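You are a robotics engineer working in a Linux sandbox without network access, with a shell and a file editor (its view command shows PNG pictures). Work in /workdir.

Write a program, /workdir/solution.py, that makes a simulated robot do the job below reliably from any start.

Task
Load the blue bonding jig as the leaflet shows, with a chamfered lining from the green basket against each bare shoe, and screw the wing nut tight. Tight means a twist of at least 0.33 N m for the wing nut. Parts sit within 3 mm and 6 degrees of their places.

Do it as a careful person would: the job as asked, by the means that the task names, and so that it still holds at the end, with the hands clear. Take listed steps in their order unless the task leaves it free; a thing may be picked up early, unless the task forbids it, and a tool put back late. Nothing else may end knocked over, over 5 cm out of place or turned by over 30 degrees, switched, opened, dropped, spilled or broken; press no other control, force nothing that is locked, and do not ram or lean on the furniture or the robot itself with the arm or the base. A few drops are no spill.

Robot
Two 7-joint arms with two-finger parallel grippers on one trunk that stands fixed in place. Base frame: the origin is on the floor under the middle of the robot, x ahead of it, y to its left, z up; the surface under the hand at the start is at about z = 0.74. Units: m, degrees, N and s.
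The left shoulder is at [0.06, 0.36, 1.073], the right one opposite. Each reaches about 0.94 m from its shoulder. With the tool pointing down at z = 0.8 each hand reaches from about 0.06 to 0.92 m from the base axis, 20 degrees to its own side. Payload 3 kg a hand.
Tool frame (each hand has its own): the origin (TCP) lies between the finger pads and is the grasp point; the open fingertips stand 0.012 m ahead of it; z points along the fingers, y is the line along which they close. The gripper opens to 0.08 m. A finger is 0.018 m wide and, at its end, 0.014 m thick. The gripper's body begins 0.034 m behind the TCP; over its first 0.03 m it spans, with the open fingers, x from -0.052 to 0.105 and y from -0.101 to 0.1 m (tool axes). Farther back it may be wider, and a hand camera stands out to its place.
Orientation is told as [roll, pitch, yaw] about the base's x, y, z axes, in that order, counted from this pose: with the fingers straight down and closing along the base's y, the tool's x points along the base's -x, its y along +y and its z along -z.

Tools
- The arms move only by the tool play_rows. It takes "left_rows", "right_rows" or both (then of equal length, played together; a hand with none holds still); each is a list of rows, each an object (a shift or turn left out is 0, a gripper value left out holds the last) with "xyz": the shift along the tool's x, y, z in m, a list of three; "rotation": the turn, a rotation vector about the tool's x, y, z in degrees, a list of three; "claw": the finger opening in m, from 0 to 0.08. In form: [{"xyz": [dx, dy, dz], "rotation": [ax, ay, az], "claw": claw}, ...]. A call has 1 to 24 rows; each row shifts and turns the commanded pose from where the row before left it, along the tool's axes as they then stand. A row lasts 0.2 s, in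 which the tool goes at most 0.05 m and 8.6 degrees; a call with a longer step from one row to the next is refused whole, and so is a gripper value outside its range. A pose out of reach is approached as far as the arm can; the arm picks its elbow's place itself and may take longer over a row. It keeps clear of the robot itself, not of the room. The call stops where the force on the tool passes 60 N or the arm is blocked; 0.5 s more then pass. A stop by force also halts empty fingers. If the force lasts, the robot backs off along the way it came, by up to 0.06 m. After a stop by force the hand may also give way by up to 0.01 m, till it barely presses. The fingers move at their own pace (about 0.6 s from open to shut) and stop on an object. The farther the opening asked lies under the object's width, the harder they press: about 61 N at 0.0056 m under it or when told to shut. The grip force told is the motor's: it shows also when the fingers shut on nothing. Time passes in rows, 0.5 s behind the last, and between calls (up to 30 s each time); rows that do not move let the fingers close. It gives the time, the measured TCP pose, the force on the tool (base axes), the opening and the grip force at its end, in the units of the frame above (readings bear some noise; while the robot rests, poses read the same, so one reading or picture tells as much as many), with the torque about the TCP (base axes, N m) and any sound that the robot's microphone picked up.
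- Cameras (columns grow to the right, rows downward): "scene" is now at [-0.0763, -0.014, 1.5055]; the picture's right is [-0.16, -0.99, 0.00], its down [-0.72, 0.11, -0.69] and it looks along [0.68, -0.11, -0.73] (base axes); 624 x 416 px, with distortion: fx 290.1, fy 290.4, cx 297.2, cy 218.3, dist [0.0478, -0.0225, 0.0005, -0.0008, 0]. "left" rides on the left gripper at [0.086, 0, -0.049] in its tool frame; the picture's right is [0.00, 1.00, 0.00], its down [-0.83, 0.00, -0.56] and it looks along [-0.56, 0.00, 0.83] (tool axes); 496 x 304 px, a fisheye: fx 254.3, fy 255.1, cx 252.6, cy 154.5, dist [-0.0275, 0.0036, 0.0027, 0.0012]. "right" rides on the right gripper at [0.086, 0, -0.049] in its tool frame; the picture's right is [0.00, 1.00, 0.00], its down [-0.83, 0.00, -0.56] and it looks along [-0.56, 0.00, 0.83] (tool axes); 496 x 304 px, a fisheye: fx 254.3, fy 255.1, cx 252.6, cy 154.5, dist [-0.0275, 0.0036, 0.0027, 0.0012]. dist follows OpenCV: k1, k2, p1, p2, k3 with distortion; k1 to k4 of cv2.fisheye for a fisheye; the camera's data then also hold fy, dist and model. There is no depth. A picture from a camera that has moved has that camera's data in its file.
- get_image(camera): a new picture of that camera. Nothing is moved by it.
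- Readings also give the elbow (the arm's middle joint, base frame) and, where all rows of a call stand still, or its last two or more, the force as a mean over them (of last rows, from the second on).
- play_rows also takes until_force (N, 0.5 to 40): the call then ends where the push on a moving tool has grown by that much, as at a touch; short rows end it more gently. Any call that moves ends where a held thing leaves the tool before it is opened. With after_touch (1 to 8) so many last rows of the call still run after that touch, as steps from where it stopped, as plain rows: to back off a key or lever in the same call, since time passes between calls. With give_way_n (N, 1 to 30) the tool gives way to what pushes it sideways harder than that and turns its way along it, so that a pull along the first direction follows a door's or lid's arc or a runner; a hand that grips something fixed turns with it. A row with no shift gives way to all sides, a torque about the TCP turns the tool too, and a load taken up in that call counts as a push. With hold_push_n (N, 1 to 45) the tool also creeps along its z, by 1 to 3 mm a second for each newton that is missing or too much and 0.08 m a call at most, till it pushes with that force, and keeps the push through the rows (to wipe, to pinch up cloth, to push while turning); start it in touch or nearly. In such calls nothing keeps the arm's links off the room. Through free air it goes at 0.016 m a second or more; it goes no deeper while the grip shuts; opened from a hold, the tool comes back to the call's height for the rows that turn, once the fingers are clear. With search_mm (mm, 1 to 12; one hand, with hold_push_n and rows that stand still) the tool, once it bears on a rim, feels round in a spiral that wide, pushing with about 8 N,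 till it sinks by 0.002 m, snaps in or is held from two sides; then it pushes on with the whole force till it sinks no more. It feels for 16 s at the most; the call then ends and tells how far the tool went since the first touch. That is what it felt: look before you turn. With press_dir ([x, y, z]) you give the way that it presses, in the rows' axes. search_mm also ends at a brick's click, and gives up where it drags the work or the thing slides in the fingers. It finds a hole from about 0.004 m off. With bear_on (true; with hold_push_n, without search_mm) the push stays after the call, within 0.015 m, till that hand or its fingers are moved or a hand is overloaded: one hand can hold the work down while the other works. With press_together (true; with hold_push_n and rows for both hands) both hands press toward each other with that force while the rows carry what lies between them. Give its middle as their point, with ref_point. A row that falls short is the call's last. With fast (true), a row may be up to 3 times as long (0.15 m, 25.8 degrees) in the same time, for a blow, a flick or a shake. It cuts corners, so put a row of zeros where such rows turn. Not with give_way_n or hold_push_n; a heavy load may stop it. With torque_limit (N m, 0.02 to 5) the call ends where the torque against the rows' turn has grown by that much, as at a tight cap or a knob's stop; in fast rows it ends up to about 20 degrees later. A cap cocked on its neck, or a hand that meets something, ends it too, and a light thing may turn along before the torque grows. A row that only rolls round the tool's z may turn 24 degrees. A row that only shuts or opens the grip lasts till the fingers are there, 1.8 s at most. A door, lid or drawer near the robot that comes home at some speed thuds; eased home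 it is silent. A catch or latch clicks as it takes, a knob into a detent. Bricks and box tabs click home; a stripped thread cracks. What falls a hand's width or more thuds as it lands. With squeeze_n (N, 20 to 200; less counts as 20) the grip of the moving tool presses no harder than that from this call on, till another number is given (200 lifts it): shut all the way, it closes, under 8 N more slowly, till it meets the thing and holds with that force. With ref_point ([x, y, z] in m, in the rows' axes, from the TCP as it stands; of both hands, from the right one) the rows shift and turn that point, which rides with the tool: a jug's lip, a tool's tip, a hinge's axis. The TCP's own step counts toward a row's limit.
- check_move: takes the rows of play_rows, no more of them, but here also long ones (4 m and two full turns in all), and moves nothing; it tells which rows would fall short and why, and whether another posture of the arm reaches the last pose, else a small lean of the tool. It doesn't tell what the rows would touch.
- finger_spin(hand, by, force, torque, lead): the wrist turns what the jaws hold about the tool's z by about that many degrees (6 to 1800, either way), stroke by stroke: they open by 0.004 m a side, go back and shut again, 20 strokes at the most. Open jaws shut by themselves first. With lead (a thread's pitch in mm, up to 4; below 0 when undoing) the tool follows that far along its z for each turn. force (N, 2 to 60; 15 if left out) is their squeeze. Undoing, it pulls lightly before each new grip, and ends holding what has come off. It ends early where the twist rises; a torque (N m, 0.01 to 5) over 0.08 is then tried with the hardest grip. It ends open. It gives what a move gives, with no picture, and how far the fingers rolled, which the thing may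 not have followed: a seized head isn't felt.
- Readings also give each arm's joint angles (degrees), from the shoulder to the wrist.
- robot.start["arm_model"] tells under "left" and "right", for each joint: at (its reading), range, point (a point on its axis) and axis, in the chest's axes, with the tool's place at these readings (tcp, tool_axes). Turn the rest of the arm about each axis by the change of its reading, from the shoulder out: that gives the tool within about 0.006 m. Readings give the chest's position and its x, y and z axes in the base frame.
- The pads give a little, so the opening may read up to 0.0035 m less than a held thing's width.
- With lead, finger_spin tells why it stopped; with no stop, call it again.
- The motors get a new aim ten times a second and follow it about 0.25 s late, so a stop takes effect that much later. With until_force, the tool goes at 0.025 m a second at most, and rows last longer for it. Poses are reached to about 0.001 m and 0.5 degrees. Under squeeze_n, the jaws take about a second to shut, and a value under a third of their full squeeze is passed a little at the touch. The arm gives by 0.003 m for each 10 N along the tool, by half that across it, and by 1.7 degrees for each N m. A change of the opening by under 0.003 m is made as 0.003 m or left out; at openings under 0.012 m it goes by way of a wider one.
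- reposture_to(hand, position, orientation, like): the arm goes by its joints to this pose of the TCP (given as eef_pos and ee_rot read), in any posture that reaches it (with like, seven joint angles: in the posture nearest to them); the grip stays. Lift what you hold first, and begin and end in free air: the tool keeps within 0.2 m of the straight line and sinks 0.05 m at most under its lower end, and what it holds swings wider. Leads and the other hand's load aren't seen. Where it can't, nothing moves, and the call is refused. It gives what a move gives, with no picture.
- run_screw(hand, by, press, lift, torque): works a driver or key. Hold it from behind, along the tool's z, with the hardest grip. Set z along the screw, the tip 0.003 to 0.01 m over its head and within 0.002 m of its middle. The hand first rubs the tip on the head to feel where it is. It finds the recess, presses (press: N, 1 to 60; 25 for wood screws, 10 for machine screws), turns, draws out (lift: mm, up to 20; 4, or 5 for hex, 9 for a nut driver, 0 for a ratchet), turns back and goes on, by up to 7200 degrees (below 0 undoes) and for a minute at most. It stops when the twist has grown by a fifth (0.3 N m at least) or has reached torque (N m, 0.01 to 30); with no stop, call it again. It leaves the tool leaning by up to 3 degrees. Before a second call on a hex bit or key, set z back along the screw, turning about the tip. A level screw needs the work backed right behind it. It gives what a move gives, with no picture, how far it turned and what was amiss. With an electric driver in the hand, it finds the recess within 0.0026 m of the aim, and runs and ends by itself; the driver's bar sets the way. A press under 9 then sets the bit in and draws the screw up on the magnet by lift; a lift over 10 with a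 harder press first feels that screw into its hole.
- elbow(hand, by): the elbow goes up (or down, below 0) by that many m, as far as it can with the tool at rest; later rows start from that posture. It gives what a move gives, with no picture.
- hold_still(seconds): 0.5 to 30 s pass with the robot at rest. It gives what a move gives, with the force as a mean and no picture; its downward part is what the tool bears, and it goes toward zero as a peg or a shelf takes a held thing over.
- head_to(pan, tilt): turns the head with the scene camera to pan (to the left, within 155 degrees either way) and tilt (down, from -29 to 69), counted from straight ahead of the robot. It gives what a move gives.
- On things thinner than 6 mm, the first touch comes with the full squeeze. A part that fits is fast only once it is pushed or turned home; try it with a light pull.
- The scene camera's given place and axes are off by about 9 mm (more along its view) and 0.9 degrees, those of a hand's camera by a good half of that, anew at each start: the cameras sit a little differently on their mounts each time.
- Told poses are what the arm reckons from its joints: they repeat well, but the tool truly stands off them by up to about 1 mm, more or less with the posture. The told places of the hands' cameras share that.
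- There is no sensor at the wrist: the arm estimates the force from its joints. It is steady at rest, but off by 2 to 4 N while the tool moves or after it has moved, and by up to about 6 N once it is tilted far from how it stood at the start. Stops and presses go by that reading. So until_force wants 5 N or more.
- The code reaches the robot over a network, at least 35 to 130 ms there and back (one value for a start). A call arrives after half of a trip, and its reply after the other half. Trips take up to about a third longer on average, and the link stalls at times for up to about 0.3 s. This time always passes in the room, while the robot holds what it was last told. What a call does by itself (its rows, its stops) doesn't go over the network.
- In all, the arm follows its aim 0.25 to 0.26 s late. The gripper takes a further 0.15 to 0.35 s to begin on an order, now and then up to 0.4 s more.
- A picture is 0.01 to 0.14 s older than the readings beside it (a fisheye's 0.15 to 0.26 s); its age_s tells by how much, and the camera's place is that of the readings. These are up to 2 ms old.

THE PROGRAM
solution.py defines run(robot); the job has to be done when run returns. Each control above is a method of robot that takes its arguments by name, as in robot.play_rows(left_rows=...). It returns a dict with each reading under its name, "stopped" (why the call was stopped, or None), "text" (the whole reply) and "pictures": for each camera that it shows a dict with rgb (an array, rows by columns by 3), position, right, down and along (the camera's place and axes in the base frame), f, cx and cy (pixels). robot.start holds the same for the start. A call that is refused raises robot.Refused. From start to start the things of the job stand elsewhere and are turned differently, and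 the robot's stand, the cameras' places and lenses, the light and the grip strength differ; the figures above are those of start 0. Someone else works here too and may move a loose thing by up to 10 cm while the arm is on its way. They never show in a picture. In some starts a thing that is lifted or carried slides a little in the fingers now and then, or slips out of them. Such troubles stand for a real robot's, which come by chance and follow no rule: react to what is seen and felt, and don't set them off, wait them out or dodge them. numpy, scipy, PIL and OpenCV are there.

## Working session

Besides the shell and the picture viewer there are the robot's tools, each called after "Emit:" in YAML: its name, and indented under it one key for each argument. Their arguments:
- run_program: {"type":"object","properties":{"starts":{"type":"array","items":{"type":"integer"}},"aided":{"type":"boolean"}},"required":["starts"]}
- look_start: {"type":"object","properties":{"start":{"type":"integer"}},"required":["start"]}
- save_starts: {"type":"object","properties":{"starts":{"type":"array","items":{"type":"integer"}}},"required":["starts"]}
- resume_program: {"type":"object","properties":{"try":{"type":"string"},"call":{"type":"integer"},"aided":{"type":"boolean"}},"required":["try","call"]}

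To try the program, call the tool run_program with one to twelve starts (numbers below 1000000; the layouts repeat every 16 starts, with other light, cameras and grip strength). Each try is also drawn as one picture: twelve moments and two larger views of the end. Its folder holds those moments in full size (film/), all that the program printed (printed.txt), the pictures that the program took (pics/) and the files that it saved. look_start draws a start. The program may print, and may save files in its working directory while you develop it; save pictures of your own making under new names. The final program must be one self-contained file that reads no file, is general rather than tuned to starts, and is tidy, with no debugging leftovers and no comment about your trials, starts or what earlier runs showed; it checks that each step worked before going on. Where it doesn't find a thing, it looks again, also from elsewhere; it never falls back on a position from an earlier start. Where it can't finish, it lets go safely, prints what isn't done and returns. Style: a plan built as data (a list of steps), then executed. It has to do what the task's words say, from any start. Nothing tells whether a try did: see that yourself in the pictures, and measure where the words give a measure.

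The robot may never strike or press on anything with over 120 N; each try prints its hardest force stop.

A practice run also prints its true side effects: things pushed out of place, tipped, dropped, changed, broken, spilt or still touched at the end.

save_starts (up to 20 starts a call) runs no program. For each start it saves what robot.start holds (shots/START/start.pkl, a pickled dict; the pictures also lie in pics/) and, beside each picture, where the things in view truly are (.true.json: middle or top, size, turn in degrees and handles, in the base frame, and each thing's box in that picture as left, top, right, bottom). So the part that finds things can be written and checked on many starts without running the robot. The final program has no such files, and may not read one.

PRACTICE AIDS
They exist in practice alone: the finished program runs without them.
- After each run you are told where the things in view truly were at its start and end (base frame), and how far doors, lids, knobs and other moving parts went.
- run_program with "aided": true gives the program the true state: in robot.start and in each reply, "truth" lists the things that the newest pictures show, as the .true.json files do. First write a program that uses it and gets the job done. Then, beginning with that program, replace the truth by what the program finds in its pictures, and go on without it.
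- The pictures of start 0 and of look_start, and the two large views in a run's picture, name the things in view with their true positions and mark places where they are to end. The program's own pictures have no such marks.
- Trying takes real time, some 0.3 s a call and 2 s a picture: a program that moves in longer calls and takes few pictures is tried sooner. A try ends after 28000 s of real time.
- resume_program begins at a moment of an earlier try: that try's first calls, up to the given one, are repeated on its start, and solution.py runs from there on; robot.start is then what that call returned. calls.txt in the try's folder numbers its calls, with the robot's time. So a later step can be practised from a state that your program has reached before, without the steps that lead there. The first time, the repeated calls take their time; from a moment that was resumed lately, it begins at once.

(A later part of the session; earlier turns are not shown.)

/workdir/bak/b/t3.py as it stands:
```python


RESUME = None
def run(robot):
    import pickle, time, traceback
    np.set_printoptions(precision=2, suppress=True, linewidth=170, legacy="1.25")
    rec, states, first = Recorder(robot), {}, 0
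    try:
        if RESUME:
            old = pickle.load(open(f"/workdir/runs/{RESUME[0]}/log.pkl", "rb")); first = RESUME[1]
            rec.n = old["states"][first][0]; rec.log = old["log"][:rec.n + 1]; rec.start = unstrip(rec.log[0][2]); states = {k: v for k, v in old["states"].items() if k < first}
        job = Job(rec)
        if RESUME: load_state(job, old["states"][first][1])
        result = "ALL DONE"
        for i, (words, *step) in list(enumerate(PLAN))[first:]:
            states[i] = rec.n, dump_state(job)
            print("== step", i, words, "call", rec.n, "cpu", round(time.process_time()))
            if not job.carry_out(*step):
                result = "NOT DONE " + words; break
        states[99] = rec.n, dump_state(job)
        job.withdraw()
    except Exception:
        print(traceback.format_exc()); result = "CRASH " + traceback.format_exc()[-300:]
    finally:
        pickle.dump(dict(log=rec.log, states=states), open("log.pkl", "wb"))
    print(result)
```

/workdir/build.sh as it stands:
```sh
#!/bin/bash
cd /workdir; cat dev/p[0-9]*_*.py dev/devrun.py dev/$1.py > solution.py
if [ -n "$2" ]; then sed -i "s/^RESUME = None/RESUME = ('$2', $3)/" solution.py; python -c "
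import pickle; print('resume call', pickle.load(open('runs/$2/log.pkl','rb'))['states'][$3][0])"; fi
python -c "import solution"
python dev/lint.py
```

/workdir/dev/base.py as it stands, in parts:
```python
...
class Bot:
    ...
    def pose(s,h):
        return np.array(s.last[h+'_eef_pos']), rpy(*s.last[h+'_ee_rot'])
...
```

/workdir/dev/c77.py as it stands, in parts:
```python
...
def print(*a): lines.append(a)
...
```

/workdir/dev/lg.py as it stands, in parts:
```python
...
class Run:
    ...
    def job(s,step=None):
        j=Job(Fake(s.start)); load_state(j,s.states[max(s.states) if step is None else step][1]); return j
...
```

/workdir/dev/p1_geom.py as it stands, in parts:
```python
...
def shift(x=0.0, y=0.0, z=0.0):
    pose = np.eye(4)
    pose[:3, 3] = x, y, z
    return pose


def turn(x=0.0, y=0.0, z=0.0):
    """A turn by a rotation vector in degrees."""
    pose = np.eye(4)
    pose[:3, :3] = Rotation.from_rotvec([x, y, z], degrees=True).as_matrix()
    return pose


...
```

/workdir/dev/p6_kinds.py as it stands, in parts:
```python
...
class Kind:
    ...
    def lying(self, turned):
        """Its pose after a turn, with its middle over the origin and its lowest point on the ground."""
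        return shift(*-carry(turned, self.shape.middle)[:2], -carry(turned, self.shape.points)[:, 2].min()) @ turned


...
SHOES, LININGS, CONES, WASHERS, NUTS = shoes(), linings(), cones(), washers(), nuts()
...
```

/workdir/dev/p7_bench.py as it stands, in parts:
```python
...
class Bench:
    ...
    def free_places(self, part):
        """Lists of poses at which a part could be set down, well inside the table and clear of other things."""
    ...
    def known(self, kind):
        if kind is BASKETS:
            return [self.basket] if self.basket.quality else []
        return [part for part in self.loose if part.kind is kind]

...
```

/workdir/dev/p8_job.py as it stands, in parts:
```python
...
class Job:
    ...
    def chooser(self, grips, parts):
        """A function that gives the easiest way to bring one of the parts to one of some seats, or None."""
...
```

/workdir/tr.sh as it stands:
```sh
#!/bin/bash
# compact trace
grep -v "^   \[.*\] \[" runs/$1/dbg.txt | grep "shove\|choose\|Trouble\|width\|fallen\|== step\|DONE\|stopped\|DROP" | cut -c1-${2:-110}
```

```bash
cd /workdir; grep -v picture runs/065_start127/dbg.txt | awk '/== step 6/{f=1} /== step 9/{f=0} f' | grep -v "held\|again\|close" | cut -c1-150; ./tr.sh 065_start129 | grep -B3 -A9 Trouble
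```

```text
== step 6 stand the first lining between a shoe and the ring call 103 cpu 68
DBG survey [0.49 0.18 0.74] [('spreader cone', 1.44), ('wing nut', 1.78), ('washer', 2.17), ('lining', 1.9), ('lining', 2.04), ('lining', 1.83)]
DBG choose right [51.7   0.   11.63] 22 lean 0 0 6 6
DBG grasp off [-0.21 -0.48  0.19  0.02  0.2  -0.18] 0.0
DBG width 4.0
DBG line up [ 0.57  0.33  0.03 -0.05  0.06  0.32] [ 0.92  0.12  0.09 -0.25  0.36  1.11]
DBG lowered 11.08125 11.631714600173092 [-1.2  0.1  0.2]
DBG seated lining 0.84 [-0.32 -0.07 -0.32  0.35 -0.18 -0.14] 0.4672966589384962 0.42155965800549927
== step 7 stand the second lining between a shoe and the ring call 121 cpu 78
DBG choose right [51.7   0.   11.63] 22 lean 0 0 15 6
DBG grasp off [ 0.17 -0.77 -0.21 -0.   -0.3  -0.04] 0.0
DBG width 4.0
DBG line up [-0.55 -0.13  0.58  0.03  0.04  0.01] [ 0.24  0.63  0.02 -0.76  0.51  0.71]
DBG lowered 9.64375 10.356667388597307 [-2.   1.   2.2]
DBG seated lining 0.79 [-1.34 -0.66 -1.73 -4.34 -0.68 -2.01] 2.442106620586815 4.820395270236658
Trouble: the lining is not on its seat.
DBG shove lining right False [  2.54 -19.84   0.  ] [0. 0.] [612.52  27.67 787.35] (97.29823193623726, array([-0., -0.,  0.]))
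   [148] stopped: stopped in row 10 (right hand): the force on the tool changed by as much as was asked; the commanded pose now lies on the row's line
DBG shoved [-1.17  6.24 -0.35] [-1.   0.6  0.2] 0.0
DBG seated lining 0.88 [-0.52  0.1  -0.   -0.47 -0.36 -0.18] 0.6486584018424946 0.6181391414653505
== step 8 stand the third lining between a shoe and the ring call 151 cpu 89
DBG choose right [51.7   0.   12.25] 22 lean 0 0 22 12
DBG grasp off [ 1.11 -0.26 -0.46 -0.16 -0.25 -0.12] 0.0
DBG width 4.0
DBG line up [ 0.78  0.39 -0.16  0.1   0.02  0.04] [ 0.6  -0.02  0.12  0.16  0.7   0.43]
   [165] stopped: stopped in row 7 (right hand): the force on the tool changed by as much as was asked; the commanded pose now lies on the row's line,
DBG lowered 11.08125 20.726925857908583 [-1.1 -0.1 -0.6]
DBG line up [ 0.88  0.33 -0.04  0.13 -0.01  0.02] [-0.27 -0.1  -0.05 -0.55  0.18 -0.15]
DBG lowered 10.721875 11.583946905950437 [-1.  -0.7  2.8]
DBG seated lining 0.84 [-0.25  0.44 -0.72 -0.17 -1.05  0.07] 0.6944613373796109 1.0713910059406626
DBG choose right [ 0.   57.6   6.94] 24 lean 0 0 24 24
DBG width 6.6
   [95] stopped: stopped in row 8 (right hand): the held thing left the tool; the commanded pose is now the me
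Trouble: the right arm was held up: stopped in row 8 (right hand): the held thing left the tool; the commanded
DBG fallen 1.75 [850. -46. 751.] 0; 1.75 [850. -46. 751.] 0; 1.05 [837. -48. 757.] 1;
DBG choose right [ 0.   57.6   5.34] 24 lean 0 0 8 8
DBG width 6.0
== step 6 stand the first lining between a shoe and the ring call 127 cpu 81
DBG choose right [51.7   0.   11.63] 22 lean 0 0 6 6
DBG width 4.0
== step 7 stand the second lining between a shoe and the ring call 150 cpu 93
DBG choose right [51.7   0.   11.63] 22 lean 0 0 15 6
DBG width 4.0
```

```bash
cd /workdir/dev; for t in t9 t13 t17; do echo "--- $t"; diff t3.py $t.py | grep '^[<>]' | cut -c1-200; done
```

```text
--- t9
> DROPS = range(2, 10)
>         rng = np.random.default_rng(int(abs(robot.start["left_eef_pos"][0]) * 1e4 + robot.start["pictures"]["left"]["f"] * 100))
>         plain, drops = job.carry_to, set()
>         def carry_to(way, height):
>             b, h = job.bench, way.hand
>             if height != 30 and len(b.placed) not in drops and len(b.placed) in DROPS:
>                 drops.add(len(b.placed))
>                 real, got = h.move, []
>                 h.move = lambda *goals, **kw: got.extend(goals)
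>                 load = carry(way.held, way.part.kind.shape.points)
>                 job.travel(h, raised(way.seat @ inv(way.held), height), load=load)
>                 h.move = real
>                 poses = [h.aim]
>                 for g in got: poses += h.path(poses[-1], g, LOADED_STRIDE) + [g]
>                 h.play(poses[1:rng.integers(5, 9)])
>                 boxes = np.concatenate([hand_boxes(way.grip.loose, 0), [[load.min(0), load.max(0)]]])
>                 for _ in range(60):
>                     x = rng.uniform(-1, 1, 3) * (12 if way.part.kind is RINGS else 50)
>                     pose = h.aim @ nudge([*rng.uniform(-20, 20, 2), -10, *x])
>                     if all(h.strain(p) < 2 and lowest(p, boxes) > b.table + 0.03 and np.isfinite(crowding(p, boxes, b.clouds(margin=5.0))) for p in h.path(h.aim, pose, 10)):
>                         h.move(pose); break
>                 print("DBG DROP", way.part.kind.name, "at", as_six(inv(b.jig) @ h.aim)[:3], "lean", round(lean(h.aim @ way.held)))
>                 h.grip(way.grip.loose); h.move(raised(h.aim, 40)); h.grip(way.grip.width - 8)
>                 job.check_hold(way)
>             plain(way, height)
>         job.carry_to = carry_to
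--- t13
<     np.set_printoptions(precision=2, suppress=True, linewidth=170, legacy="1.25")
<     rec, states, first = Recorder(robot), {}, 0
>     np.set_printoptions(precision=1, suppress=True, linewidth=170, legacy="1.25")
>     rec, states = Recorder(robot), {}
<         if RESUME:
<             old = pickle.load(open(f"/workdir/runs/{RESUME[0]}/log.pkl", "rb")); first = RESUME[1]
<             rec.n = old["states"][first][0]; rec.log = old["log"][:rec.n + 1]; rec.start = unstrip(rec.log[0][2]); states = {k: v for k, v in old["states"].items() if k < first}
<         job = Job(rec)
<         if RESUME: load_state(job, old["states"][first][1])
<         if first == 99: first = max(states)
<         result = "ALL DONE"
<         for i, (words, *step) in list(enumerate(PLAN))[first:]:
<             states[i] = rec.n, dump_state(job)
<             print("== step", i, words, "call", rec.n, "cpu", round(time.process_time()))
<             if not job.carry_out(*step):
<                 result = "NOT DONE " + words; break
<         states[99] = rec.n, dump_state(job)
<         job.withdraw()
>         job = Job(rec); b = job.bench
>         job.get_bearings(); job.take_stock()
>         for _ in range(2): job.carry_out("load", LININGS, ROUND_THE_JIG)
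>         rng = np.random.default_rng(int(b.jig[0, 3] * 1e5)); home = b.basket.pose
>         room = job.make_room
>         def make_room(p, seats):
>             states[rec.n] = rec.n, dump_state(job)
>             print("ROOM", rec.n, "lean", round(lean(p.pose)), "up", round(p.pose[2, 0]), carry(inv(b.basket.pose), p.middle) / MM, "basket", as_six(inv(home) @ b.basket.pose)[[0, 1, 5]])
>             room(p, seats)
>         job.make_room = make_room
>         carry_to, drops = job.carry_to, [0]
>         def dropping(way, height):
>             if drops[0] >= 3: return carry_to(way, height)
>             drops[0] += 1; h = way.hand
>             print("TOOK at", carry(inv(b.basket.pose), way.part.middle) / MM, "basket", as_six(inv(home) @ b.basket.pose)[[0, 1, 5]])
>             sx, sy = rng.choice([-1, 1], 2)
>             spot = carry(b.basket.pose, (sx * 0.100, sy * 0.058, 0.112))
>             goal = tool_pose(spot, h.bearing(spot) - 55 * h.sign + rng.uniform(-40, 40), 0, rng.choice([0, 25]))
>             goal = shift(*(spot - carry(goal @ way.held, LINING.middle))[:2], 0) @ goal
>             job.travel(h, goal, carry(way.held, LINING.points))
>             b.astray.pose = h.pose @ way.held; h.grip(way.grip.width + 20); job.holding = False; job.way = None
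>             raise Trouble("DROP")
>         job.carry_to = dropping
>         for _ in range(2):
>             if job.carry_out("load", LININGS, ROUND_THE_JIG): print("DONE"); break
<         print(traceback.format_exc()); result = "CRASH " + traceback.format_exc()[-300:]
>         print(traceback.format_exc()[-380:])
>         states[99] = rec.n, dump_state(job)
<     print(result)
--- t17
<     np.set_printoptions(precision=2, suppress=True, linewidth=170, legacy="1.25")
<     rec, states, first = Recorder(robot), {}, 0
>     np.set_printoptions(precision=1, suppress=True, linewidth=170, legacy="1.25")
>     rec, states = Recorder(robot), {}
<         if RESUME:
<             old = pickle.load(open(f"/workdir/runs/{RESUME[0]}/log.pkl", "rb")); first = RESUME[1]
<             rec.n = old["states"][first][0]; rec.log = old["log"][:rec.n + 1]; rec.start = unstrip(rec.log[0][2]); states = {k: v for k, v in old["states"].items() if k < first}
<         job = Job(rec)
<         if RESUME: load_state(job, old["states"][first][1])
<         if first == 99: first = max(states)
>         job = Job(rec); b = job.bench
>         rng = np.random.default_rng(int(abs(robot.start["left_eef_pos"][0]) * 1e4 + robot.start["pictures"]["left"]["f"] * 100))
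>         carry_to, drops = job.carry_to, [0]
>         def dropping(way, height):
>             others = [p for p in b.known(LININGS) if b.in_basket(p.middle)]
>             if drops[0] >= 2 or way.part.kind is not LININGS or not others: return carry_to(way, height)
>             drops[0] += 1; h = way.hand
>             o = others[rng.integers(len(others))]
>             goal = raised(h.aim, rng.uniform(45, 70))
>             goal = shift(*((o.middle - carry(goal @ way.held, LINING.middle))[:2] + rng.normal(0, 0.012, 2)), 0) @ goal @ turn(z=rng.normal(0, 15))
>             job.travel(h, goal, carry(way.held, LINING.points))
>             b.astray.pose = h.pose @ way.held; h.grip(way.grip.width + 20); job.holding = False; job.way = None
>             raise Trouble("DROP")
>         job.carry_to = dropping
<         for i, (words, *step) in list(enumerate(PLAN))[first:]:
>         for i, (words, *step) in list(enumerate(PLAN))[:9]:
<         states[99] = rec.n, dump_state(job)
<         job.withdraw()
>         print(result)
<         print(traceback.format_exc()); result = "CRASH " + traceback.format_exc()[-300:]
>         print(traceback.format_exc()[-380:])
>         states[99] = rec.n, dump_state(job)
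<     print(result)
```

```bash
cd /workdir; sed -i 's/^DROPS = .*/DROPS = (4, 6, 8, 9)/' dev/t9.py; ./build.sh t9
```

```text
unused {'WING'}
```

Emit:
run_program:
  starts: [138,139,140,141,142,143]

```text
start 138: the program ran to its end; ended at 1599 s after 635 calls; force stops 0; side effects: none; picture: runs/067_start138/film.png
truly, at the start (base frame, m): clamp ring middle [0.836, 0.004, 0.754], turned 121.0 degrees; spreader cone middle [0.695, 0.203, 0.761], turned 85.0 degrees; chamfered lining middle [0.472, 0.215, 0.76], turned 39.0 degrees; bare clutch shoe middle [0.531, 0.042, 0.757], turned 138.0 degrees; chamfered lining middle [0.504, 0.261, 0.76], turned 46.0 degrees; bare clutch shoe middle [0.683, -0.037, 0.757], turned -51.0 degrees; chamfered lining middle [0.55, 0.293, 0.76], turned 53.0 degrees; bare clutch shoe middle [0.753, -0.162, 0.757], turned 33.0 degrees; thick washer middle [0.567, -0.012, 0.761], turned 126.0 degrees; wing nut middle [0.768, 0.114, 0.759], turned -40.0 degrees; washer rest middle [0.567, -0.012, 0.753], turned -54.0 degrees; green basket middle [0.508, 0.259, 0.785], turned 45.0 degrees; leaflet middle [0.89, 0.301, 0.88], turned -50.0 degrees
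truly, at the end (base frame, m): clamp ring middle [0.656, 0.1, 0.768], turned 97.0 degrees; spreader cone middle [0.695, 0.203, 0.761], turned 85.0 degrees; chamfered lining middle [0.623, 0.066, 0.771], turned -134.0 degrees; bare clutch shoe middle [0.688, 0.092, 0.771], turned -13.0 degrees; chamfered lining middle [0.784, 0.021, 0.754], turned -134.0 degrees; bare clutch shoe middle [0.635, 0.076, 0.771], turned -133.0 degrees; chamfered lining middle [0.642, 0.145, 0.771], turned 108.0 degrees; bare clutch shoe middle [0.647, 0.131, 0.771], turned 107.0 degrees; thick washer middle [0.567, -0.012, 0.761], turned 126.0 degrees; wing nut middle [0.768, 0.114, 0.759], turned -40.0 degrees; door lever middle [0.577, 0.896, 1.028], turned to -0.0 degrees (shut 0.0, open 40.0); door middle [0.367, 1.093, 1.006], turned to 0.0 degrees (shut 0.0, open 100.0)
truly, parts that move: door lever turns from 0 (shut) to 40 (open) degrees: -0 at the start, -0 to -0 on the way, -0 at the end; door turns from 0 (shut) to 100 (open) degrees: 0 at the start, 0 to 0 on the way, 0 at the end; brown mailer left inner wall turns from 90 (shut) to 0 (open) degrees: 0 at the start, 0 to 0 on the way, 0 at the end; brown mailer left wall top turns from 90 (shut) to 0 (open) degrees: 0 at the start, 0 to 0 on the way, 0 at the end; brown mailer left outer wall turns from 90 (shut) to 0 (open) degrees: 0 at the start, 0 to 0 on the way, 0 at the end; brown mailer left front ear turns from 90 (shut) to 0 (open) degrees: -0 at the start, -0 to -0 on the way, -0 at the end; brown mailer left back ear turns from 90 (shut) to 0 (open) degrees: 0 at the start, 0 to 0 on the way, 0 at the end
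Trouble: the right arm was held up: stopped in row 13 (right hand): the held thing left the tool; the commanded pose is now the measured one.
Trouble: the lining slipped from the fingers.
Trouble: the right arm was held up: stopped in row 5 (right hand): the held thing left the tool; the commanded pose is now the measured one.
Trouble: no grip brings the lining to its seat.
Trouble: no hand can bring the lining to its seat.
Trouble: no hand can bring the lining to its seat.
Trouble: no hand can bring the lining to its seat.
Trouble: no hand can bring the lining to its seat.
Trouble: no hand can bring the lining to its seat.
Trouble: no hand can bring the lining to its seat.
Trouble: no hand can bring the lining to its seat.
Trouble: no hand can bring the lining to its seat.
Trouble: no hand can bring the lining to its seat.
Trouble: no hand can bring the lining to its seat.
Trouble: no hand can bring the lining to its seat.
Trouble: no hand can bring the lining to its seat.
NOT DONE stand the third lining between a shoe and the ring

start 139: the program ran to its end; ended at 1759 s after 966 calls; force stops 1, the hardest at 60 N; side effects: none; picture: runs/067_start139/film.png
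truly, at the start (base frame, m): clamp ring middle [0.775, -0.111, 0.738], turned 28.0 degrees; spreader cone middle [0.656, 0.119, 0.744], turned -133.0 degrees; chamfered lining middle [0.382, 0.129, 0.744], turned 30.0 degrees; bare clutch shoe middle [0.594, -0.13, 0.741], turned 67.0 degrees; chamfered lining middle [0.42, 0.17, 0.744], turned 37.0 degrees; bare clutch shoe middle [0.667, -0.199, 0.741], turned 37.0 degrees; chamfered lining middle [0.471, 0.194, 0.744], turned 44.0 degrees; bare clutch shoe middle [0.689, -0.339, 0.741], turned -129.0 degrees; thick washer middle [0.444, -0.034, 0.745], turned 160.0 degrees; wing nut middle [0.664, -0.065, 0.742], turned 30.0 degrees; green basket middle [0.425, 0.167, 0.769], turned 36.0 degrees; red-taped bundle middle [0.793, -0.265, 0.741], turned 117.0 degrees; washer rest middle [0.444, -0.034, 0.737], turned -20.0 degrees; leaflet middle [0.858, 0.169, 0.864], turned -50.0 degrees; blue-taped bundle middle [0.92, -0.23, 0.741], turned -61.0 degrees
truly, at the end (base frame, m): clamp ring middle [0.582, 0.018, 0.752], turned 51.0 degrees; spreader cone middle [0.656, 0.119, 0.744], turned -133.0 degrees; chamfered lining middle [0.384, 0.132, 0.744], turned 30.0 degrees; bare clutch shoe middle [0.578, 0.049, 0.755], turned 98.0 degrees; chamfered lining middle [0.417, 0.188, 0.741], turned 21.0 degrees; bare clutch shoe middle [0.557, -0.002, 0.755], turned -142.0 degrees; chamfered lining middle [0.613, -0.162, 0.741], turned -120.0 degrees; bare clutch shoe middle [0.612, 0.005, 0.755], turned -21.0 degrees; thick washer middle [0.444, -0.034, 0.745], turned 160.0 degrees; wing nut middle [0.664, -0.065, 0.742], turned 30.0 degrees; door middle [0.442, 1.042, 0.99], turned to 0.0 degrees (shut 0.0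, open 100.0)
truly, parts that move: door lever turns from 0 (shut) to 40 (open) degrees: -0 at the start, -0 to -0 on the way, -0 at the end; door turns from 0 (shut) to 100 (open) degrees: 0 at the start, 0 to 0 on the way, 0 at the end; brown mailer left inner wall turns from 90 (shut) to 0 (open) degrees: 0 at the start, 0 to 0 on the way, 0 at the end; brown mailer left wall top turns from 90 (shut) to 0 (open) degrees: 0 at the start, 0 to 0 on the way, 0 at the end; brown mailer left front ear turns from 90 (shut) to 0 (open) degrees: -0 at the start, -0 to -0 on the way, -0 at the end; brown mailer left outer wall turns from 90 (shut) to 0 (open) degrees: 0 at the start, 0 to 0 on the way, 0 at the end; brown mailer left back ear turns from 90 (shut) to 0 (open) degrees: 0 at the start, 0 to 0 on the way, 0 at the end
Trouble: the lining slipped from the fingers.
Trouble: the lining does not go onto its seat.
Trouble: the lining does not go onto its seat.
Trouble: the lining does not go onto its seat.
Trouble: the lining does not go onto its seat.
Trouble: the lining does not go onto its seat.
Trouble: the lining does not go onto its seat.
Trouble: the lining does not go onto its seat.
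Trouble: the lining does not go onto its seat.
Trouble: the lining does not go onto its seat.
Trouble: the lining does not go onto its seat.
Trouble: the lining does not go onto its seat.
Trouble: the left arm was held up: stopped in row 2 (left hand): the force on the tool passed its limit at 60 N (the readings are from after the stop); the commanded pose is now the measured one.
Trouble: the lining does not go onto its seat.
NOT DONE stand the first lining between a shoe and the ring

start 140: the program ran to its end; ended at 1096 s after 542 calls; force stops 1, the hardest at 60 N; side effects: none; picture: runs/067_start140/film.png
truly, at the start (base frame, m): clamp ring middle [0.849, -0.159, 0.747], turned 142.0 degrees; spreader cone middle [0.823, 0.045, 0.753], turned 136.0 degrees; chamfered lining middle [0.486, 0.118, 0.753], turned 23.0 degrees; bare clutch shoe middle [0.679, -0.168, 0.75], turned 91.0 degrees; chamfered lining middle [0.53, 0.153, 0.753], turned 30.0 degrees; bare clutch shoe middle [0.658, -0.273, 0.75], turned 21.0 degrees; chamfered lining middle [0.583, 0.171, 0.753], turned 37.0 degrees; bare clutch shoe middle [0.772, -0.363, 0.75], turned 130.0 degrees; thick washer middle [0.542, -0.077, 0.754], turned 156.0 degrees; wing nut middle [0.799, -0.052, 0.751], turned -91.0 degrees; washer rest middle [0.542, -0.077, 0.746], turned -24.0 degrees; green basket middle [0.534, 0.15, 0.778], turned 29.0 degrees; leaflet middle [0.91, 0.191, 0.873], turned -47.0 degrees; red-taped bundle middle [0.871, -0.315, 0.75], turned -62.0 degrees
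truly, at the end (base frame, m): clamp ring middle [0.656, -0.042, 0.761], turned 123.0 degrees; spreader cone middle [0.655, -0.041, 0.774], turned 25.0 degrees; chamfered lining middle [0.646, 0.005, 0.764], turned 102.0 degrees; bare clutch shoe middle [0.65, -0.01, 0.764], turned 100.0 degrees; chamfered lining middle [0.7, -0.057, 0.764], turned -18.0 degrees; bare clutch shoe middle [0.685, -0.052, 0.764], turned -20.0 degrees; chamfered lining middle [0.619, -0.07, 0.764], turned -141.0 degrees; bare clutch shoe middle [0.63, -0.062, 0.764], turned -140.0 degrees; thick washer middle [0.655, -0.042, 0.789], turned 71.0 degrees; wing nut middle [0.655, -0.041, 0.802], turned -15.0 degrees; door middle [0.491, 0.98, 0.999], turned to 0.0 degrees (shut 0.0, open 100.0); door lever middle [0.675, 0.758, 1.021], turned to -0.0 degrees (shut 0.0, open 40.0)
truly, parts that move: door turns from 0 (shut) to 100 (open) degrees: 0 at the start, 0 to 0 on the way, 0 at the end; door lever turns from 0 (shut) to 40 (open) degrees: -0 at the start, -0 to -0 on the way, -0 at the end; brown mailer left inner wall turns from 90 (shut) to 0 (open) degrees: 0 at the start, 0 to 0 on the way, 0 at the end; brown mailer left wall top turns from 90 (shut) to 0 (open) degrees: 0 at the start, 0 to 0 on the way, 0 at the end; brown mailer left front ear turns from 90 (shut) to 0 (open) degrees: -0 at the start, -0 to -0 on the way, -0 at the end; brown mailer left outer wall turns from 90 (shut) to 0 (open) degrees: 0 at the start, 0 to 0 on the way, 0 at the end; brown mailer left back ear turns from 90 (shut) to 0 (open) degrees: 0 at the start, 0 to 0 on the way, 0 at the end
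Trouble: the lining slipped from the fingers.
Trouble: the lining slipped from the fingers.
Trouble: the right arm was held up: stopped in row 4 (right hand): the held thing left the tool; the commanded pose is now the measured one.
Trouble: the washer slipped from the fingers.
Trouble: the wing nut slipped from the fingers.
ALL DONE

start 141: the program ran to its end; ended at 3522 s after 1061 calls; force stops 0; side effects: none; picture: runs/067_start141/film.png
truly, at the start (base frame, m): clamp ring middle [0.836, -0.004, 0.752], turned -117.0 degrees; spreader cone middle [0.658, 0.194, 0.759], turned 94.0 degrees; chamfered lining middle [0.391, 0.173, 0.758], turned 41.0 degrees; bare clutch shoe middle [0.649, -0.043, 0.755], turned 115.0 degrees; chamfered lining middle [0.421, 0.22, 0.758], turned 48.0 degrees; bare clutch shoe middle [0.698, -0.12, 0.755], turned -42.0 degrees; chamfered lining middle [0.465, 0.254, 0.758], turned 55.0 degrees; bare clutch shoe middle [0.766, -0.158, 0.755], turned -41.0 degrees; thick washer middle [0.496, 0.045, 0.759], turned 129.0 degrees; wing nut middle [0.735, 0.135, 0.757], turned 8.0 degrees; green basket middle [0.425, 0.218, 0.783], turned 47.0 degrees; washer rest middle [0.496, 0.045, 0.751], turned -51.0 degrees
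truly, at the end (base frame, m): clamp ring middle [0.636, 0.077, 0.766], turned -173.0 degrees; spreader cone middle [0.658, 0.194, 0.759], turned 94.0 degrees; chamfered lining middle [0.605, 0.042, 0.769], turned -132.0 degrees; bare clutch shoe middle [0.625, 0.108, 0.769], turned 108.0 degrees; chamfered lining middle [0.757, -0.044, 0.752], turned -60.0 degrees; bare clutch shoe middle [0.668, 0.07, 0.769], turned -12.0 degrees; chamfered lining middle [0.621, 0.122, 0.769], turned 107.0 degrees; bare clutch shoe middle [0.614, 0.053, 0.769], turned -133.0 degrees; thick washer middle [0.496, 0.045, 0.759], turned 129.0 degrees; wing nut middle [0.735, 0.135, 0.757], turned 8.0 degrees; door lever middle [0.546, 0.872, 1.026], turned to -0.0 degrees (shut 0.0, open 40.0); door middle [0.332, 1.067, 1.004], turned to 0.0 degrees (shut 0.0, open 100.0)
truly, parts that move: door lever turns from 0 (shut) to 40 (open) degrees: -0 at the start, -0 to -0 on the way, -0 at the end; door turns from 0 (shut) to 100 (open) degrees: 0 at the start, 0 to 0 on the way, 0 at the end; brown mailer left inner wall turns from 90 (shut) to 0 (open) degrees: 0 at the start, 0 to 0 on the way, 0 at the end; brown mailer left wall top turns from 90 (shut) to 0 (open) degrees: 0 at the start, 0 to 0 on the way, 0 at the end; brown mailer left outer wall turns from 90 (shut) to 0 (open) degrees: 0 at the start, 0 to 0 on the way, 0 at the end; brown mailer left front ear turns from 90 (shut) to 0 (open) degrees: -0 at the start, -0 to -0 on the way, -0 at the end; brown mailer left back ear turns from 90 (shut) to 0 (open) degrees: 0 at the start, 0 to 0 on the way, 0 at the end
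Trouble: the lining slipped from the fingers.
Trouble: the grip missed the lining.
Trouble: no hand can bring the lining to its seat.
Trouble: the fingers met something at the lining.
Trouble: the lining is not where it was seen.
Trouble: the lining is not where it was seen.
Trouble: the lining is not where it was seen.
Trouble: the lining is not where it was seen.
Trouble: the lining is not where it was seen.
Trouble: the lining is not where it was seen.
Trouble: the lining is not where it was seen.
Trouble: the fingers met something at the lining.
Trouble: the lining is not where it was seen.
Trouble: the lining is not where it was seen.
Trouble: the lining is not where it was seen.
NOT DONE stand the third lining between a shoe and the ring

start 142: the program ran to its end; ended at 1441 s after 606 calls; force stops 0; side effects: none; picture: runs/067_start142/film.png
truly, at the start (base frame, m): clamp ring middle [0.592, -0.239, 0.749], turned -45.0 degrees; spreader cone middle [0.617, 0.044, 0.755], turned 65.0 degrees; chamfered lining middle [0.444, 0.215, 0.755], turned -5.0 degrees; bare clutch shoe middle [0.424, -0.167, 0.752], turned -89.0 degrees; chamfered lining middle [0.499, 0.226, 0.755], turned 2.0 degrees; bare clutch shoe middle [0.349, -0.213, 0.752], turned -1.0 degrees; chamfered lining middle [0.554, 0.217, 0.755], turned 9.0 degrees; bare clutch shoe middle [0.437, -0.274, 0.752], turned 135.0 degrees; thick washer middle [0.371, -0.075, 0.756], turned 96.0 degrees; wing nut middle [0.64, -0.086, 0.753], turned -50.0 degrees; green basket middle [0.5, 0.221, 0.78], turned 1.0 degrees; washer rest middle [0.371, -0.075, 0.748], turned -84.0 degrees; red-taped bundle middle [0.471, -0.367, 0.752], turned 77.0 degrees; leaflet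 middle [0.811, 0.084, 0.874], turned -94.0 degrees; blue-taped bundle middle [0.591, -0.421, 0.752], turned -101.0 degrees
truly, at the end (base frame, m): clamp ring middle [0.489, -0.015, 0.763], turned -17.0 degrees; spreader cone middle [0.617, 0.044, 0.755], turned 65.0 degrees; chamfered lining middle [0.513, 0.026, 0.765], turned 59.0 degrees; bare clutch shoe middle [0.505, -0.043, 0.766], turned -61.0 degrees; chamfered lining middle [0.491, -0.14, 0.748], turned 75.0 degrees; bare clutch shoe middle [0.506, 0.013, 0.766], turned 59.0 degrees; chamfered lining middle [0.442, -0.013, 0.765], turned 179.0 degrees; bare clutch shoe middle [0.458, -0.014, 0.766], turned 179.0 degrees; thick washer middle [0.371, -0.075, 0.756], turned 96.0 degrees; wing nut middle [0.64, -0.086, 0.753], turned -50.0 degrees; brown mailer front wall middle [0.336, -0.651, 0.743], turned to 0.0 degrees (shut 90.0, open 0.0); brown mailer right front ear middle [0.335, -0.77, 0.743], turned to -0.0 degrees (shut 90.0, open 0.0); brown mailer middle [0.424, -0.653, 0.743], turned -91.0 degrees; brown mailer left front ear middle [0.34, -0.532, 0.743], turned to -0.0 degrees (shut 90.0, open 0.0); brown mailer right outer wall middle [0.421, -0.778, 0.743], turned to 0.0 degrees (shut 90.0, open 0.0); brown mailer left outer wall middle [0.426, -0.528, 0.743], turned to 0.0 degrees (shut 90.0, open 0.0)
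truly, parts that move: brown mailer front wall turns from 90 (shut) to 0 (open) degrees: 0 at the start, 0 to 0 on the way, 0 at the end; brown mailer right front ear turns from 90 (shut) to 0 (open) degrees: -0 at the start, -0 to -0 on the way, -0 at the end; brown mailer left front ear turns from 90 (shut) to 0 (open) degrees: -0 at the start, -0 to -0 on the way, -0 at the end; brown mailer right outer wall turns from 90 (shut) to 0 (open) degrees: 0 at the start, 0 to 0 on the way, 0 at the end; brown mailer left outer wall turns from 90 (shut) to 0 (open) degrees: 0 at the start, 0 to 0 on the way, 0 at the end; brown mailer left inner wall turns from 90 (shut) to 0 (open) degrees: 0 at the start, 0 to 0 on the way, 0 at the end; brown mailer left wall top turns from 90 (shut) to 0 (open) degrees: 0 at the start, 0 to 0 on the way, 0 at the end; brown mailer left lid wing turns from 90 (shut) to 0 (open) degrees: 0 at the start, 0 to 0 on the way, 0 at the end
Trouble: the lining slipped from the fingers.
Trouble: no grip brings the lining to its seat.
Trouble: no hand can bring the lining to its seat.
Trouble: no hand can bring the lining to its seat.
Trouble: no hand can bring the lining to its seat.
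Trouble: no hand can bring the lining to its seat.
Trouble: no hand can bring the lining to its seat.
Trouble: no hand can bring the lining to its seat.
Trouble: no hand can bring the lining to its seat.
Trouble: no hand can bring the lining to its seat.
Trouble: no hand can bring the lining to its seat.
Trouble: no hand can bring the lining to its seat.
Trouble: no hand can bring the lining to its seat.
Trouble: no hand can bring the lining to its seat.
Trouble: no hand can bring the lining to its seat.
NOT DONE stand the third lining between a shoe and the ring

start 143: the program ran to its end; ended at 1246 s after 621 calls; force stops 0; side effects: none; picture: runs/067_start143/film.png
truly, at the start (base frame, m): clamp ring middle [0.882, -0.055, 0.748], turned -66.0 degrees; spreader cone middle [0.727, 0.146, 0.754], turned 80.0 degrees; chamfered lining middle [0.454, 0.135, 0.754], turned 36.0 degrees; bare clutch shoe middle [0.707, -0.081, 0.751], turned -76.0 degrees; chamfered lining middle [0.489, 0.179, 0.754], turned 43.0 degrees; bare clutch shoe middle [0.629, -0.148, 0.751], turned 58.0 degrees; chamfered lining middle [0.537, 0.208, 0.754], turned 50.0 degrees; bare clutch shoe middle [0.776, -0.202, 0.751], turned -154.0 degrees; thick washer middle [0.548, -0.069, 0.755], turned 144.0 degrees; wing nut middle [0.792, 0.054, 0.752], turned -76.0 degrees; green basket middle [0.493, 0.176, 0.779], turned 42.0 degrees; washer rest middle [0.548, -0.069, 0.747], turned -36.0 degrees; leaflet middle [0.822, 0.319, 0.874], turned -41.0 degrees
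truly, at the end (base frame, m): clamp ring middle [0.665, 0.022, 0.762], turned -110.0 degrees; spreader cone middle [0.665, 0.022, 0.775], turned 64.0 degrees; chamfered lining middle [0.632, -0.01, 0.765], turned -135.0 degrees; bare clutch shoe middle [0.696, 0.013, 0.765], turned -16.0 degrees; chamfered lining middle [0.71, 0.009, 0.765], turned -15.0 degrees; bare clutch shoe middle [0.657, 0.053, 0.765], turned 104.0 degrees; chamfered lining middle [0.653, 0.067, 0.765], turned 105.0 degrees; bare clutch shoe middle [0.642, 0.0, 0.765], turned -136.0 degrees; thick washer middle [0.664, 0.021, 0.79], turned 172.0 degrees; wing nut middle [0.665, 0.022, 0.803], turned -15.0 degrees; door lever middle [0.627, 0.821, 1.022], turned to -0.0 degrees (shut 0.0, open 40.0); door middle [0.426, 1.028, 1.0], turned to 0.0 degrees (shut 0.0, open 100.0)
truly, parts that move: door lever turns from 0 (shut) to 40 (open) degrees: -0 at the start, -0 to -0 on the way, -0 at the end; door turns from 0 (shut) to 100 (open) degrees: 0 at the start, 0 to 0 on the way, 0 at the end; brown mailer left inner wall turns from 90 (shut) to 0 (open) degrees: 0 at the start, 0 to 0 on the way, 0 at the end; brown mailer left wall top turns from 90 (shut) to 0 (open) degrees: 0 at the start, 0 to 0 on the way, 0 at the end; brown mailer left front ear turns from 90 (shut) to 0 (open) degrees: -0 at the start, -0 to -0 on the way, -0 at the end; brown mailer left outer wall turns from 90 (shut) to 0 (open) degrees: 0 at the start, 0 to 0 on the way, 0 at the end; brown mailer left back ear turns from 90 (shut) to 0 (open) degrees: 0 at the start, 0 to 0 on the way, 0 at the end
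Trouble: the lining slipped from the fingers.
Trouble: no hand can bring the lining to its seat.
Trouble: the lining slipped from the fingers.
Trouble: the washer slipped from the fingers.
Trouble: the wing nut slipped from the fingers.
ALL DONE
```

```bash
cd /workdir; for s in 138 142; do echo "=== $s"; awk '/DROP lining/{n++} n>=1' runs/067_start$s/dbg.txt | grep "shove\|choose\|Trouble\|width\|fallen\|== step\|DROP" | cut -c1-92 | sed 's/^DBG //' | awk '/== step 8/{f=1} f' | head -26; done
```

```text
=== 138
== step 8 stand the third lining between a shoe and the ring call 201 cpu 104
choose right [48.8   0.    8.05] 68 lean 90 90 15 15
width 58.2
Trouble: the right arm was held up: stopped in row 5 (right hand): the held thing left the t
fallen 1.92 [558. 275. 755.] 93; 1.92 [558. 275. 755.] 87; 1.90 [558. 276. 755.] 93;
choose left [47.03  0.52  9.6 ] 80.0 lean 90 90 7 8
width 19.2
fallen 2.00 [759. -35. 753.] 91; 1.99 [759. -35. 753.] 89; 1.99 [759. -35. 753.] 91;
choose left [ 45.99 -16.93   9.6 ] 32 lean 90 90 15 15
width 18.9
fallen 1.97 [759. -34. 755.] 90; 1.97 [759. -34. 755.] 90; 1.96 [760. -34. 753.] 92;
choose right [47.14  1.04  9.6 ] 32 lean 90 90 15 15
width 19.2
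fallen 1.83 [761. -34. 754.] 89; 1.81 [760. -34. 754.] 91; 1.81 [760. -34. 754.] 88;
choose right [47.14 -1.04  9.6 ] 32 lean 90 90 15 15
width 19.2
Trouble: no grip brings the lining to its seat.
fallen 1.94 [760. -35. 754.] 90; 1.93 [760. -35. 754.] 90; 1.93 [760. -35. 754.] 90;
choose right [47.   0.   9.6] 32 lean 90 90 0 0
width 19.2
fallen 1.76 [760. -34. 754.] 88; 1.76 [760. -34. 754.] 92; 1.69 [760. -34. 754.] 88;
choose right [47.03 -0.52  9.6 ] 32 lean 90 90 8 8
width 19.2
fallen 1.79 [761. -35. 754.] 88; 1.79 [761. -35. 754.] 92; 1.79 [761. -35. 754.] 88;
shove lining right False [-21.88  20.52   0.  ] [0. 0.] [788.31 -51.34 762.93] (31.83829
shoved [-1.11 -1.12  0.57] [ 0.7 -0.5  2.5] 0.0
=== 142
== step 8 stand the third lining between a shoe and the ring call 180 cpu 68
choose right [45.94 17.7   9.6 ] 32 lean 90 90 9 8
width 19.0
fallen 1.99 [ 474. -178.  747.] 92; 1.95 [ 474. -178.  747.] 91; 1.95 [ 474. -178.  747.
choose right [47.14  1.04  9.6 ] 32 lean 90 90 15 15
width 19.2
fallen 2.05 [ 474. -179.  748.] 91; 2.05 [ 474. -179.  748.] 91; 2.05 [ 474. -179.  748.
choose right [47.14 -1.04  9.6 ] 32 lean 90 90 15 15
width 19.2
fallen 1.99 [ 473. -178.  748.] 90; 1.99 [ 473. -178.  748.] 90; 1.98 [ 473. -178.  748.
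choose right [47.14 -1.04  9.6 ] 32 lean 90 90 15 15
width 19.2
Trouble: no grip brings the lining to its seat.
fallen 1.86 [ 474. -178.  747.] 89; 1.85 [ 474. -178.  747.] 88; 1.85 [ 474. -178.  747.
choose right [47.  -0.   9.6] 32 lean 90 90 0 0
width 19.2
fallen 1.97 [ 475. -179.  746.] 89; 1.97 [ 475. -179.  746.] 91; 1.96 [ 475. -179.  746.
choose right [47.  -0.   9.6] 32 lean 90 90 0 0
width 19.2
fallen 2.02 [ 476. -179.  747.] 90; 2.01 [ 476. -179.  747.] 90; 1.99 [ 476. -179.  747.
shove lining right False [15.61 25.62  0.  ] [0. 0.] [ 462.73 -199.9   755.14] (73.64826
shoved [-0.42 -0.34 -1.24] [ 0.1 -2.1 -0.6] 0.0
Trouble: no hand can bring the lining to its seat.
fallen 2.12 [ 485. -153.  748.] 90; 2.11 [ 485. -153.  748.] 90; 2.11 [ 485. -153.  748.
shove lining right False [15.61 25.62  0.  ] [0. 0.] [ 473.04 -173.2   755.14] (73.64826
shoved [-0.73 -0.63 -0.14] [-2.2 -2.8 -0.4] 0.0
```

```bash
cd /workdir/dev; export OMP_NUM_THREADS=1 OPENBLAS_NUM_THREADS=1; head -8 dv.py; cat > c96.py <<'E'
from lg import *
np.set_printoptions(precision=2,suppress=True,linewidth=170)
for name in ('067_start138','067_start142'):
    r=Run(name); j=r.job(8); b=j.bench
    p=b.known(LININGS)[0]; print(name,p.middle,p.pose[2,:3])
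    spot={'067_start138':(0.76,-0.035),'067_start142':(0.474,-0.178)}[name]
    for yaw in (0,45,90,135):
        p.pose=shift(*spot,b.table)@LININGS.lying(turn(z=yaw)@turn(y=-90)); p.tumbled=False; p.quality=0
        ch=j.chooser([*LININGS.grips,*LININGS.other_grips],[p])
        out=[]
        for k,places in enumerate(b.free_places(p)):
            w=ch(places); out.append('.' if w is None else '#')
        print(yaw,p.pose[2,0].round(),''.join(out))
E
python c96.py; grep -h "choose.* lean 90 90" ../runs/0{50,57,59}*/dbg.txt | cut -c5-70 | head -24
```

```text
import sys,json,glob,time,pickle,os
for f in sorted(glob.glob('/workdir/dev/p[0-9]*_*.py')): exec(compile(open(f).read(),f,'exec'))
from io_ import load,gain
from mont import mont
def draw(view,matches,scale=4,pad=12,g=1.4,dots=True):
    px=np.vstack([m.targets for m in matches if m.count]) 
    lo=np.maximum(px.min(0)-pad,0).astype(int); hi=np.minimum(px.max(0)+pad,view.rgb.shape[1::-1]).astype(int)
    im=gain(view.rgb[lo[1]:hi[1],lo[0]:hi[0],::-1],g); im=cv2.resize(im,None,fx=scale,fy=scale,interpolation=cv2.INTER_CUBIC)
067_start138 [0.5  0.24 0.76] [-1.  0.  0.]
0 1.0 .................................###
45 1.0 .................................###
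90 1.0 .................................###
135 1.0 .................................###
067_start142 [0.51 0.21 0.75] [ 1. -0. -0.]
0 1.0 .................................###
45 1.0 .................................###
90 1.0 .................................###
135 1.0 .................................###
choose right [49.9 17.2  9.6] 32 lean 90 90 8 8
choose right [49.9 18.   9.6] 32 lean 90 90 15 15
choose right [ 49.9 -16.9   9.6] 32 lean 90 90 15 15
choose right [49.9 17.7  9.6] 32 lean 90 90 7 8
choose right [49.9 18.   9.6] 32 lean 90 90 15 15
choose right [ 49.9 -18.    9.6] 32 lean 90 90 15 15
choose left [ 49.9 -17.2   9.6] 32 lean 90 90 7 8
choose right [ 49.9 -18.    9.6] 32 lean 90 90 15 15
choose left [ 49.9 -17.2   9.6] 50 lean 90 90 7 8
choose left [ 49.9 -17.2   9.6] 32 lean 90 90 8 8
choose right [ 49.9 -18.    9.6] 32 lean 90 90 15 15
choose left [ 49.9 -16.9   9.6] 32 lean 90 90 15 15
choose right [47.1  1.   9.6] 80.0 lean 90 90 14 15
choose right [47.1  1.   9.6] 80.0 lean 90 90 14 15
choose right [47.1  1.   9.6] 80.0 lean 90 90 14 15
choose right [47.  -0.5  9.6] 80.0 lean 90 90 10 8
choose left [47.1 -1.   9.6] 80.0 lean 90 90 14 15
choose left [47.1 -1.   9.6] 80.0 lean 90 90 14 15
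choose right [47.1  1.   9.6] 80.0 lean 90 90 14 15
choose right [47.1 -1.   9.6] 80.0 lean 90 90 14 15
choose right [47.   0.5  9.6] 80.0 lean 90 90 7 8
choose left [45.9 17.2  9.6] 50 lean 90 90 8 8
choose right [47.1  1.   9.6] 80.0 lean 90 90 15 15
choose right [47.  -0.5  9.6] 80.0 lean 90 90 7 8
```

```bash
cd /workdir/dev; for f in ../runs/0{50_start79,59_start108,67_start143,67_start140}/dbg.txt; do echo $f; grep "choose.* lean 9\|Trouble" $f | grep -A2 "\[47\.\|\[45\.\|\[ 45" | cut -c5-70 | head -7; done; for d in ../bak/?; do echo $d $(grep -A1 "by_the_ends = " $d/p6_kinds.py | tail -2 | tr -s ' ' | cut -c1-110) $(grep -o "near_an_end = .*\|polar(51, angle).*" $d/p6_kinds.py | cut -c1-70); done | tail -5; grep -n "^LINING" -A3 p2_models.py
```

```text
../runs/050_start79/dbg.txt
choose right [47.1  1.   9.6] 80.0 lean 90 90 14 15
choose right [47.1  1.   9.6] 80.0 lean 90 90 14 15
choose right [47.1  1.   9.6] 80.0 lean 90 90 14 15
choose right [47.  -0.5  9.6] 80.0 lean 90 90 10 8
ble: no hand can bring the lining to its seat.
choose left [47.1 -1.   9.6] 80.0 lean 90 90 14 15
choose left [47.1 -1.   9.6] 80.0 lean 90 90 14 15
../runs/059_start108/dbg.txt
choose right [47.3 -1.5  9.6] 80.0 lean 95 90 15 23
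choose right [47.  -0.   9.6] 80.0 lean 96 90 18 0
choose right [47.3 -1.5  9.6] 80.0 lean 95 90 15 23
ble: the grip missed the lining.
choose right [ 49.9 -17.7   9.6] 32 lean 91 90 6 8

choose right [45.1  0.   7.5] 68 lean 90 15 45 30
../runs/067_start143/dbg.txt
choose right [45.77 -0.   10.75] 68 lean 90 90 23 23
choose right [45.9   0.    8.82] 68 lean 90 90 16 15
choose right [45.6  0.   8.1] 68 lean 90 90 30 30
ble: no hand can bring the lining to its seat.
choose right [45.9   0.    8.82] 68 lean 90 90 16 15
choose right [45.12  0.    7.48] 68 lean 90 15 45 30
ble: the lining slipped from the fingers.
../runs/067_start140/dbg.txt
choose right [45.77 -0.    8.45] 68 lean 90 15 23 53
ble: the right arm was held up: stopped in row 4 (right hand): the
choose right [48.54 -0.    7.3 ] 68 lean 90 15 23 53
../bak/f by_the_ends = [grip for depth in (6, 3) for grip in all_round((43, 0, 9.6), (0, 0, 0), depth, 58.8, 68, 5 - depth / 3, slacks(LEANS[:3]))] near_an_end = [grip for angle in (20, -20) polar(51, angle), 9.6), edgewise, 2, 19.2, 32, 4, slacks(LEANS[:4]))]
../bak/g by_the_ends = [grip for depth in (6, 3) for grip in all_round((43, 0, 9.6), (0, 0, 0), depth, 58.8, 68, 5 - depth / 3, slacks(LEANS[:3]))] near_an_end = [grip for angle in (20, -20) for manner in (squarely, as polar(51, angle), 9.6), edgewise, 2, 19.2, *manner)]
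../bak/h by_the_ends = [grip for depth in (6, 3) for grip in all_round((43, 0, 9.6), (0, 0, 0), depth, 58.8, 68, 5 - depth / 3, slacks(LEANS[:3]))] near_an_end = [grip for angle in (20, -20) for manner in (squarely, as polar(51, angle), 9.6), edgewise, 2, 19.2, *manner)]
../bak/i by_the_ends = [grip for depth in (6, 3) for grip in all_round((43, 0, 9.6), (0, 0, 0), depth, 58.8, 68, 5 - depth / 3, slacks(LEANS[:3]))] near_an_end = [grip for angle in (20, -20) for manner in (squarely, as polar(51, angle), 9.6), edgewise, 2, 19.2, *manner)]
../bak/j by_the_ends = [grip for depth in (6, 3) for grip in all_round((43, 0, 9.6), (0, 0, 0), depth, 58.8, 68, 5 - depth / 3, slacks(LEANS[:3]))] near_an_end = [grip for angle in (20, -20) for manner in (squarely, as polar(51, angle), 9.6), edgewise, 2, 19.2, *manner)]
20:LINING = Shape([Prism([arc(54.2, -29.3, 29.3), line(polar(54.2, 29.3), polar(51.8, 34.6)),
21-                       line(polar(51.8, 34.6), polar(50, 34.6)), arc(50, 34.6, -34.6),
22-                       line(polar(50, -34.6), polar(51.8, -34.6)), line(polar(51.8, -34.6), polar(54.2, -29.3))],
23-                      0, 19.2)])
```

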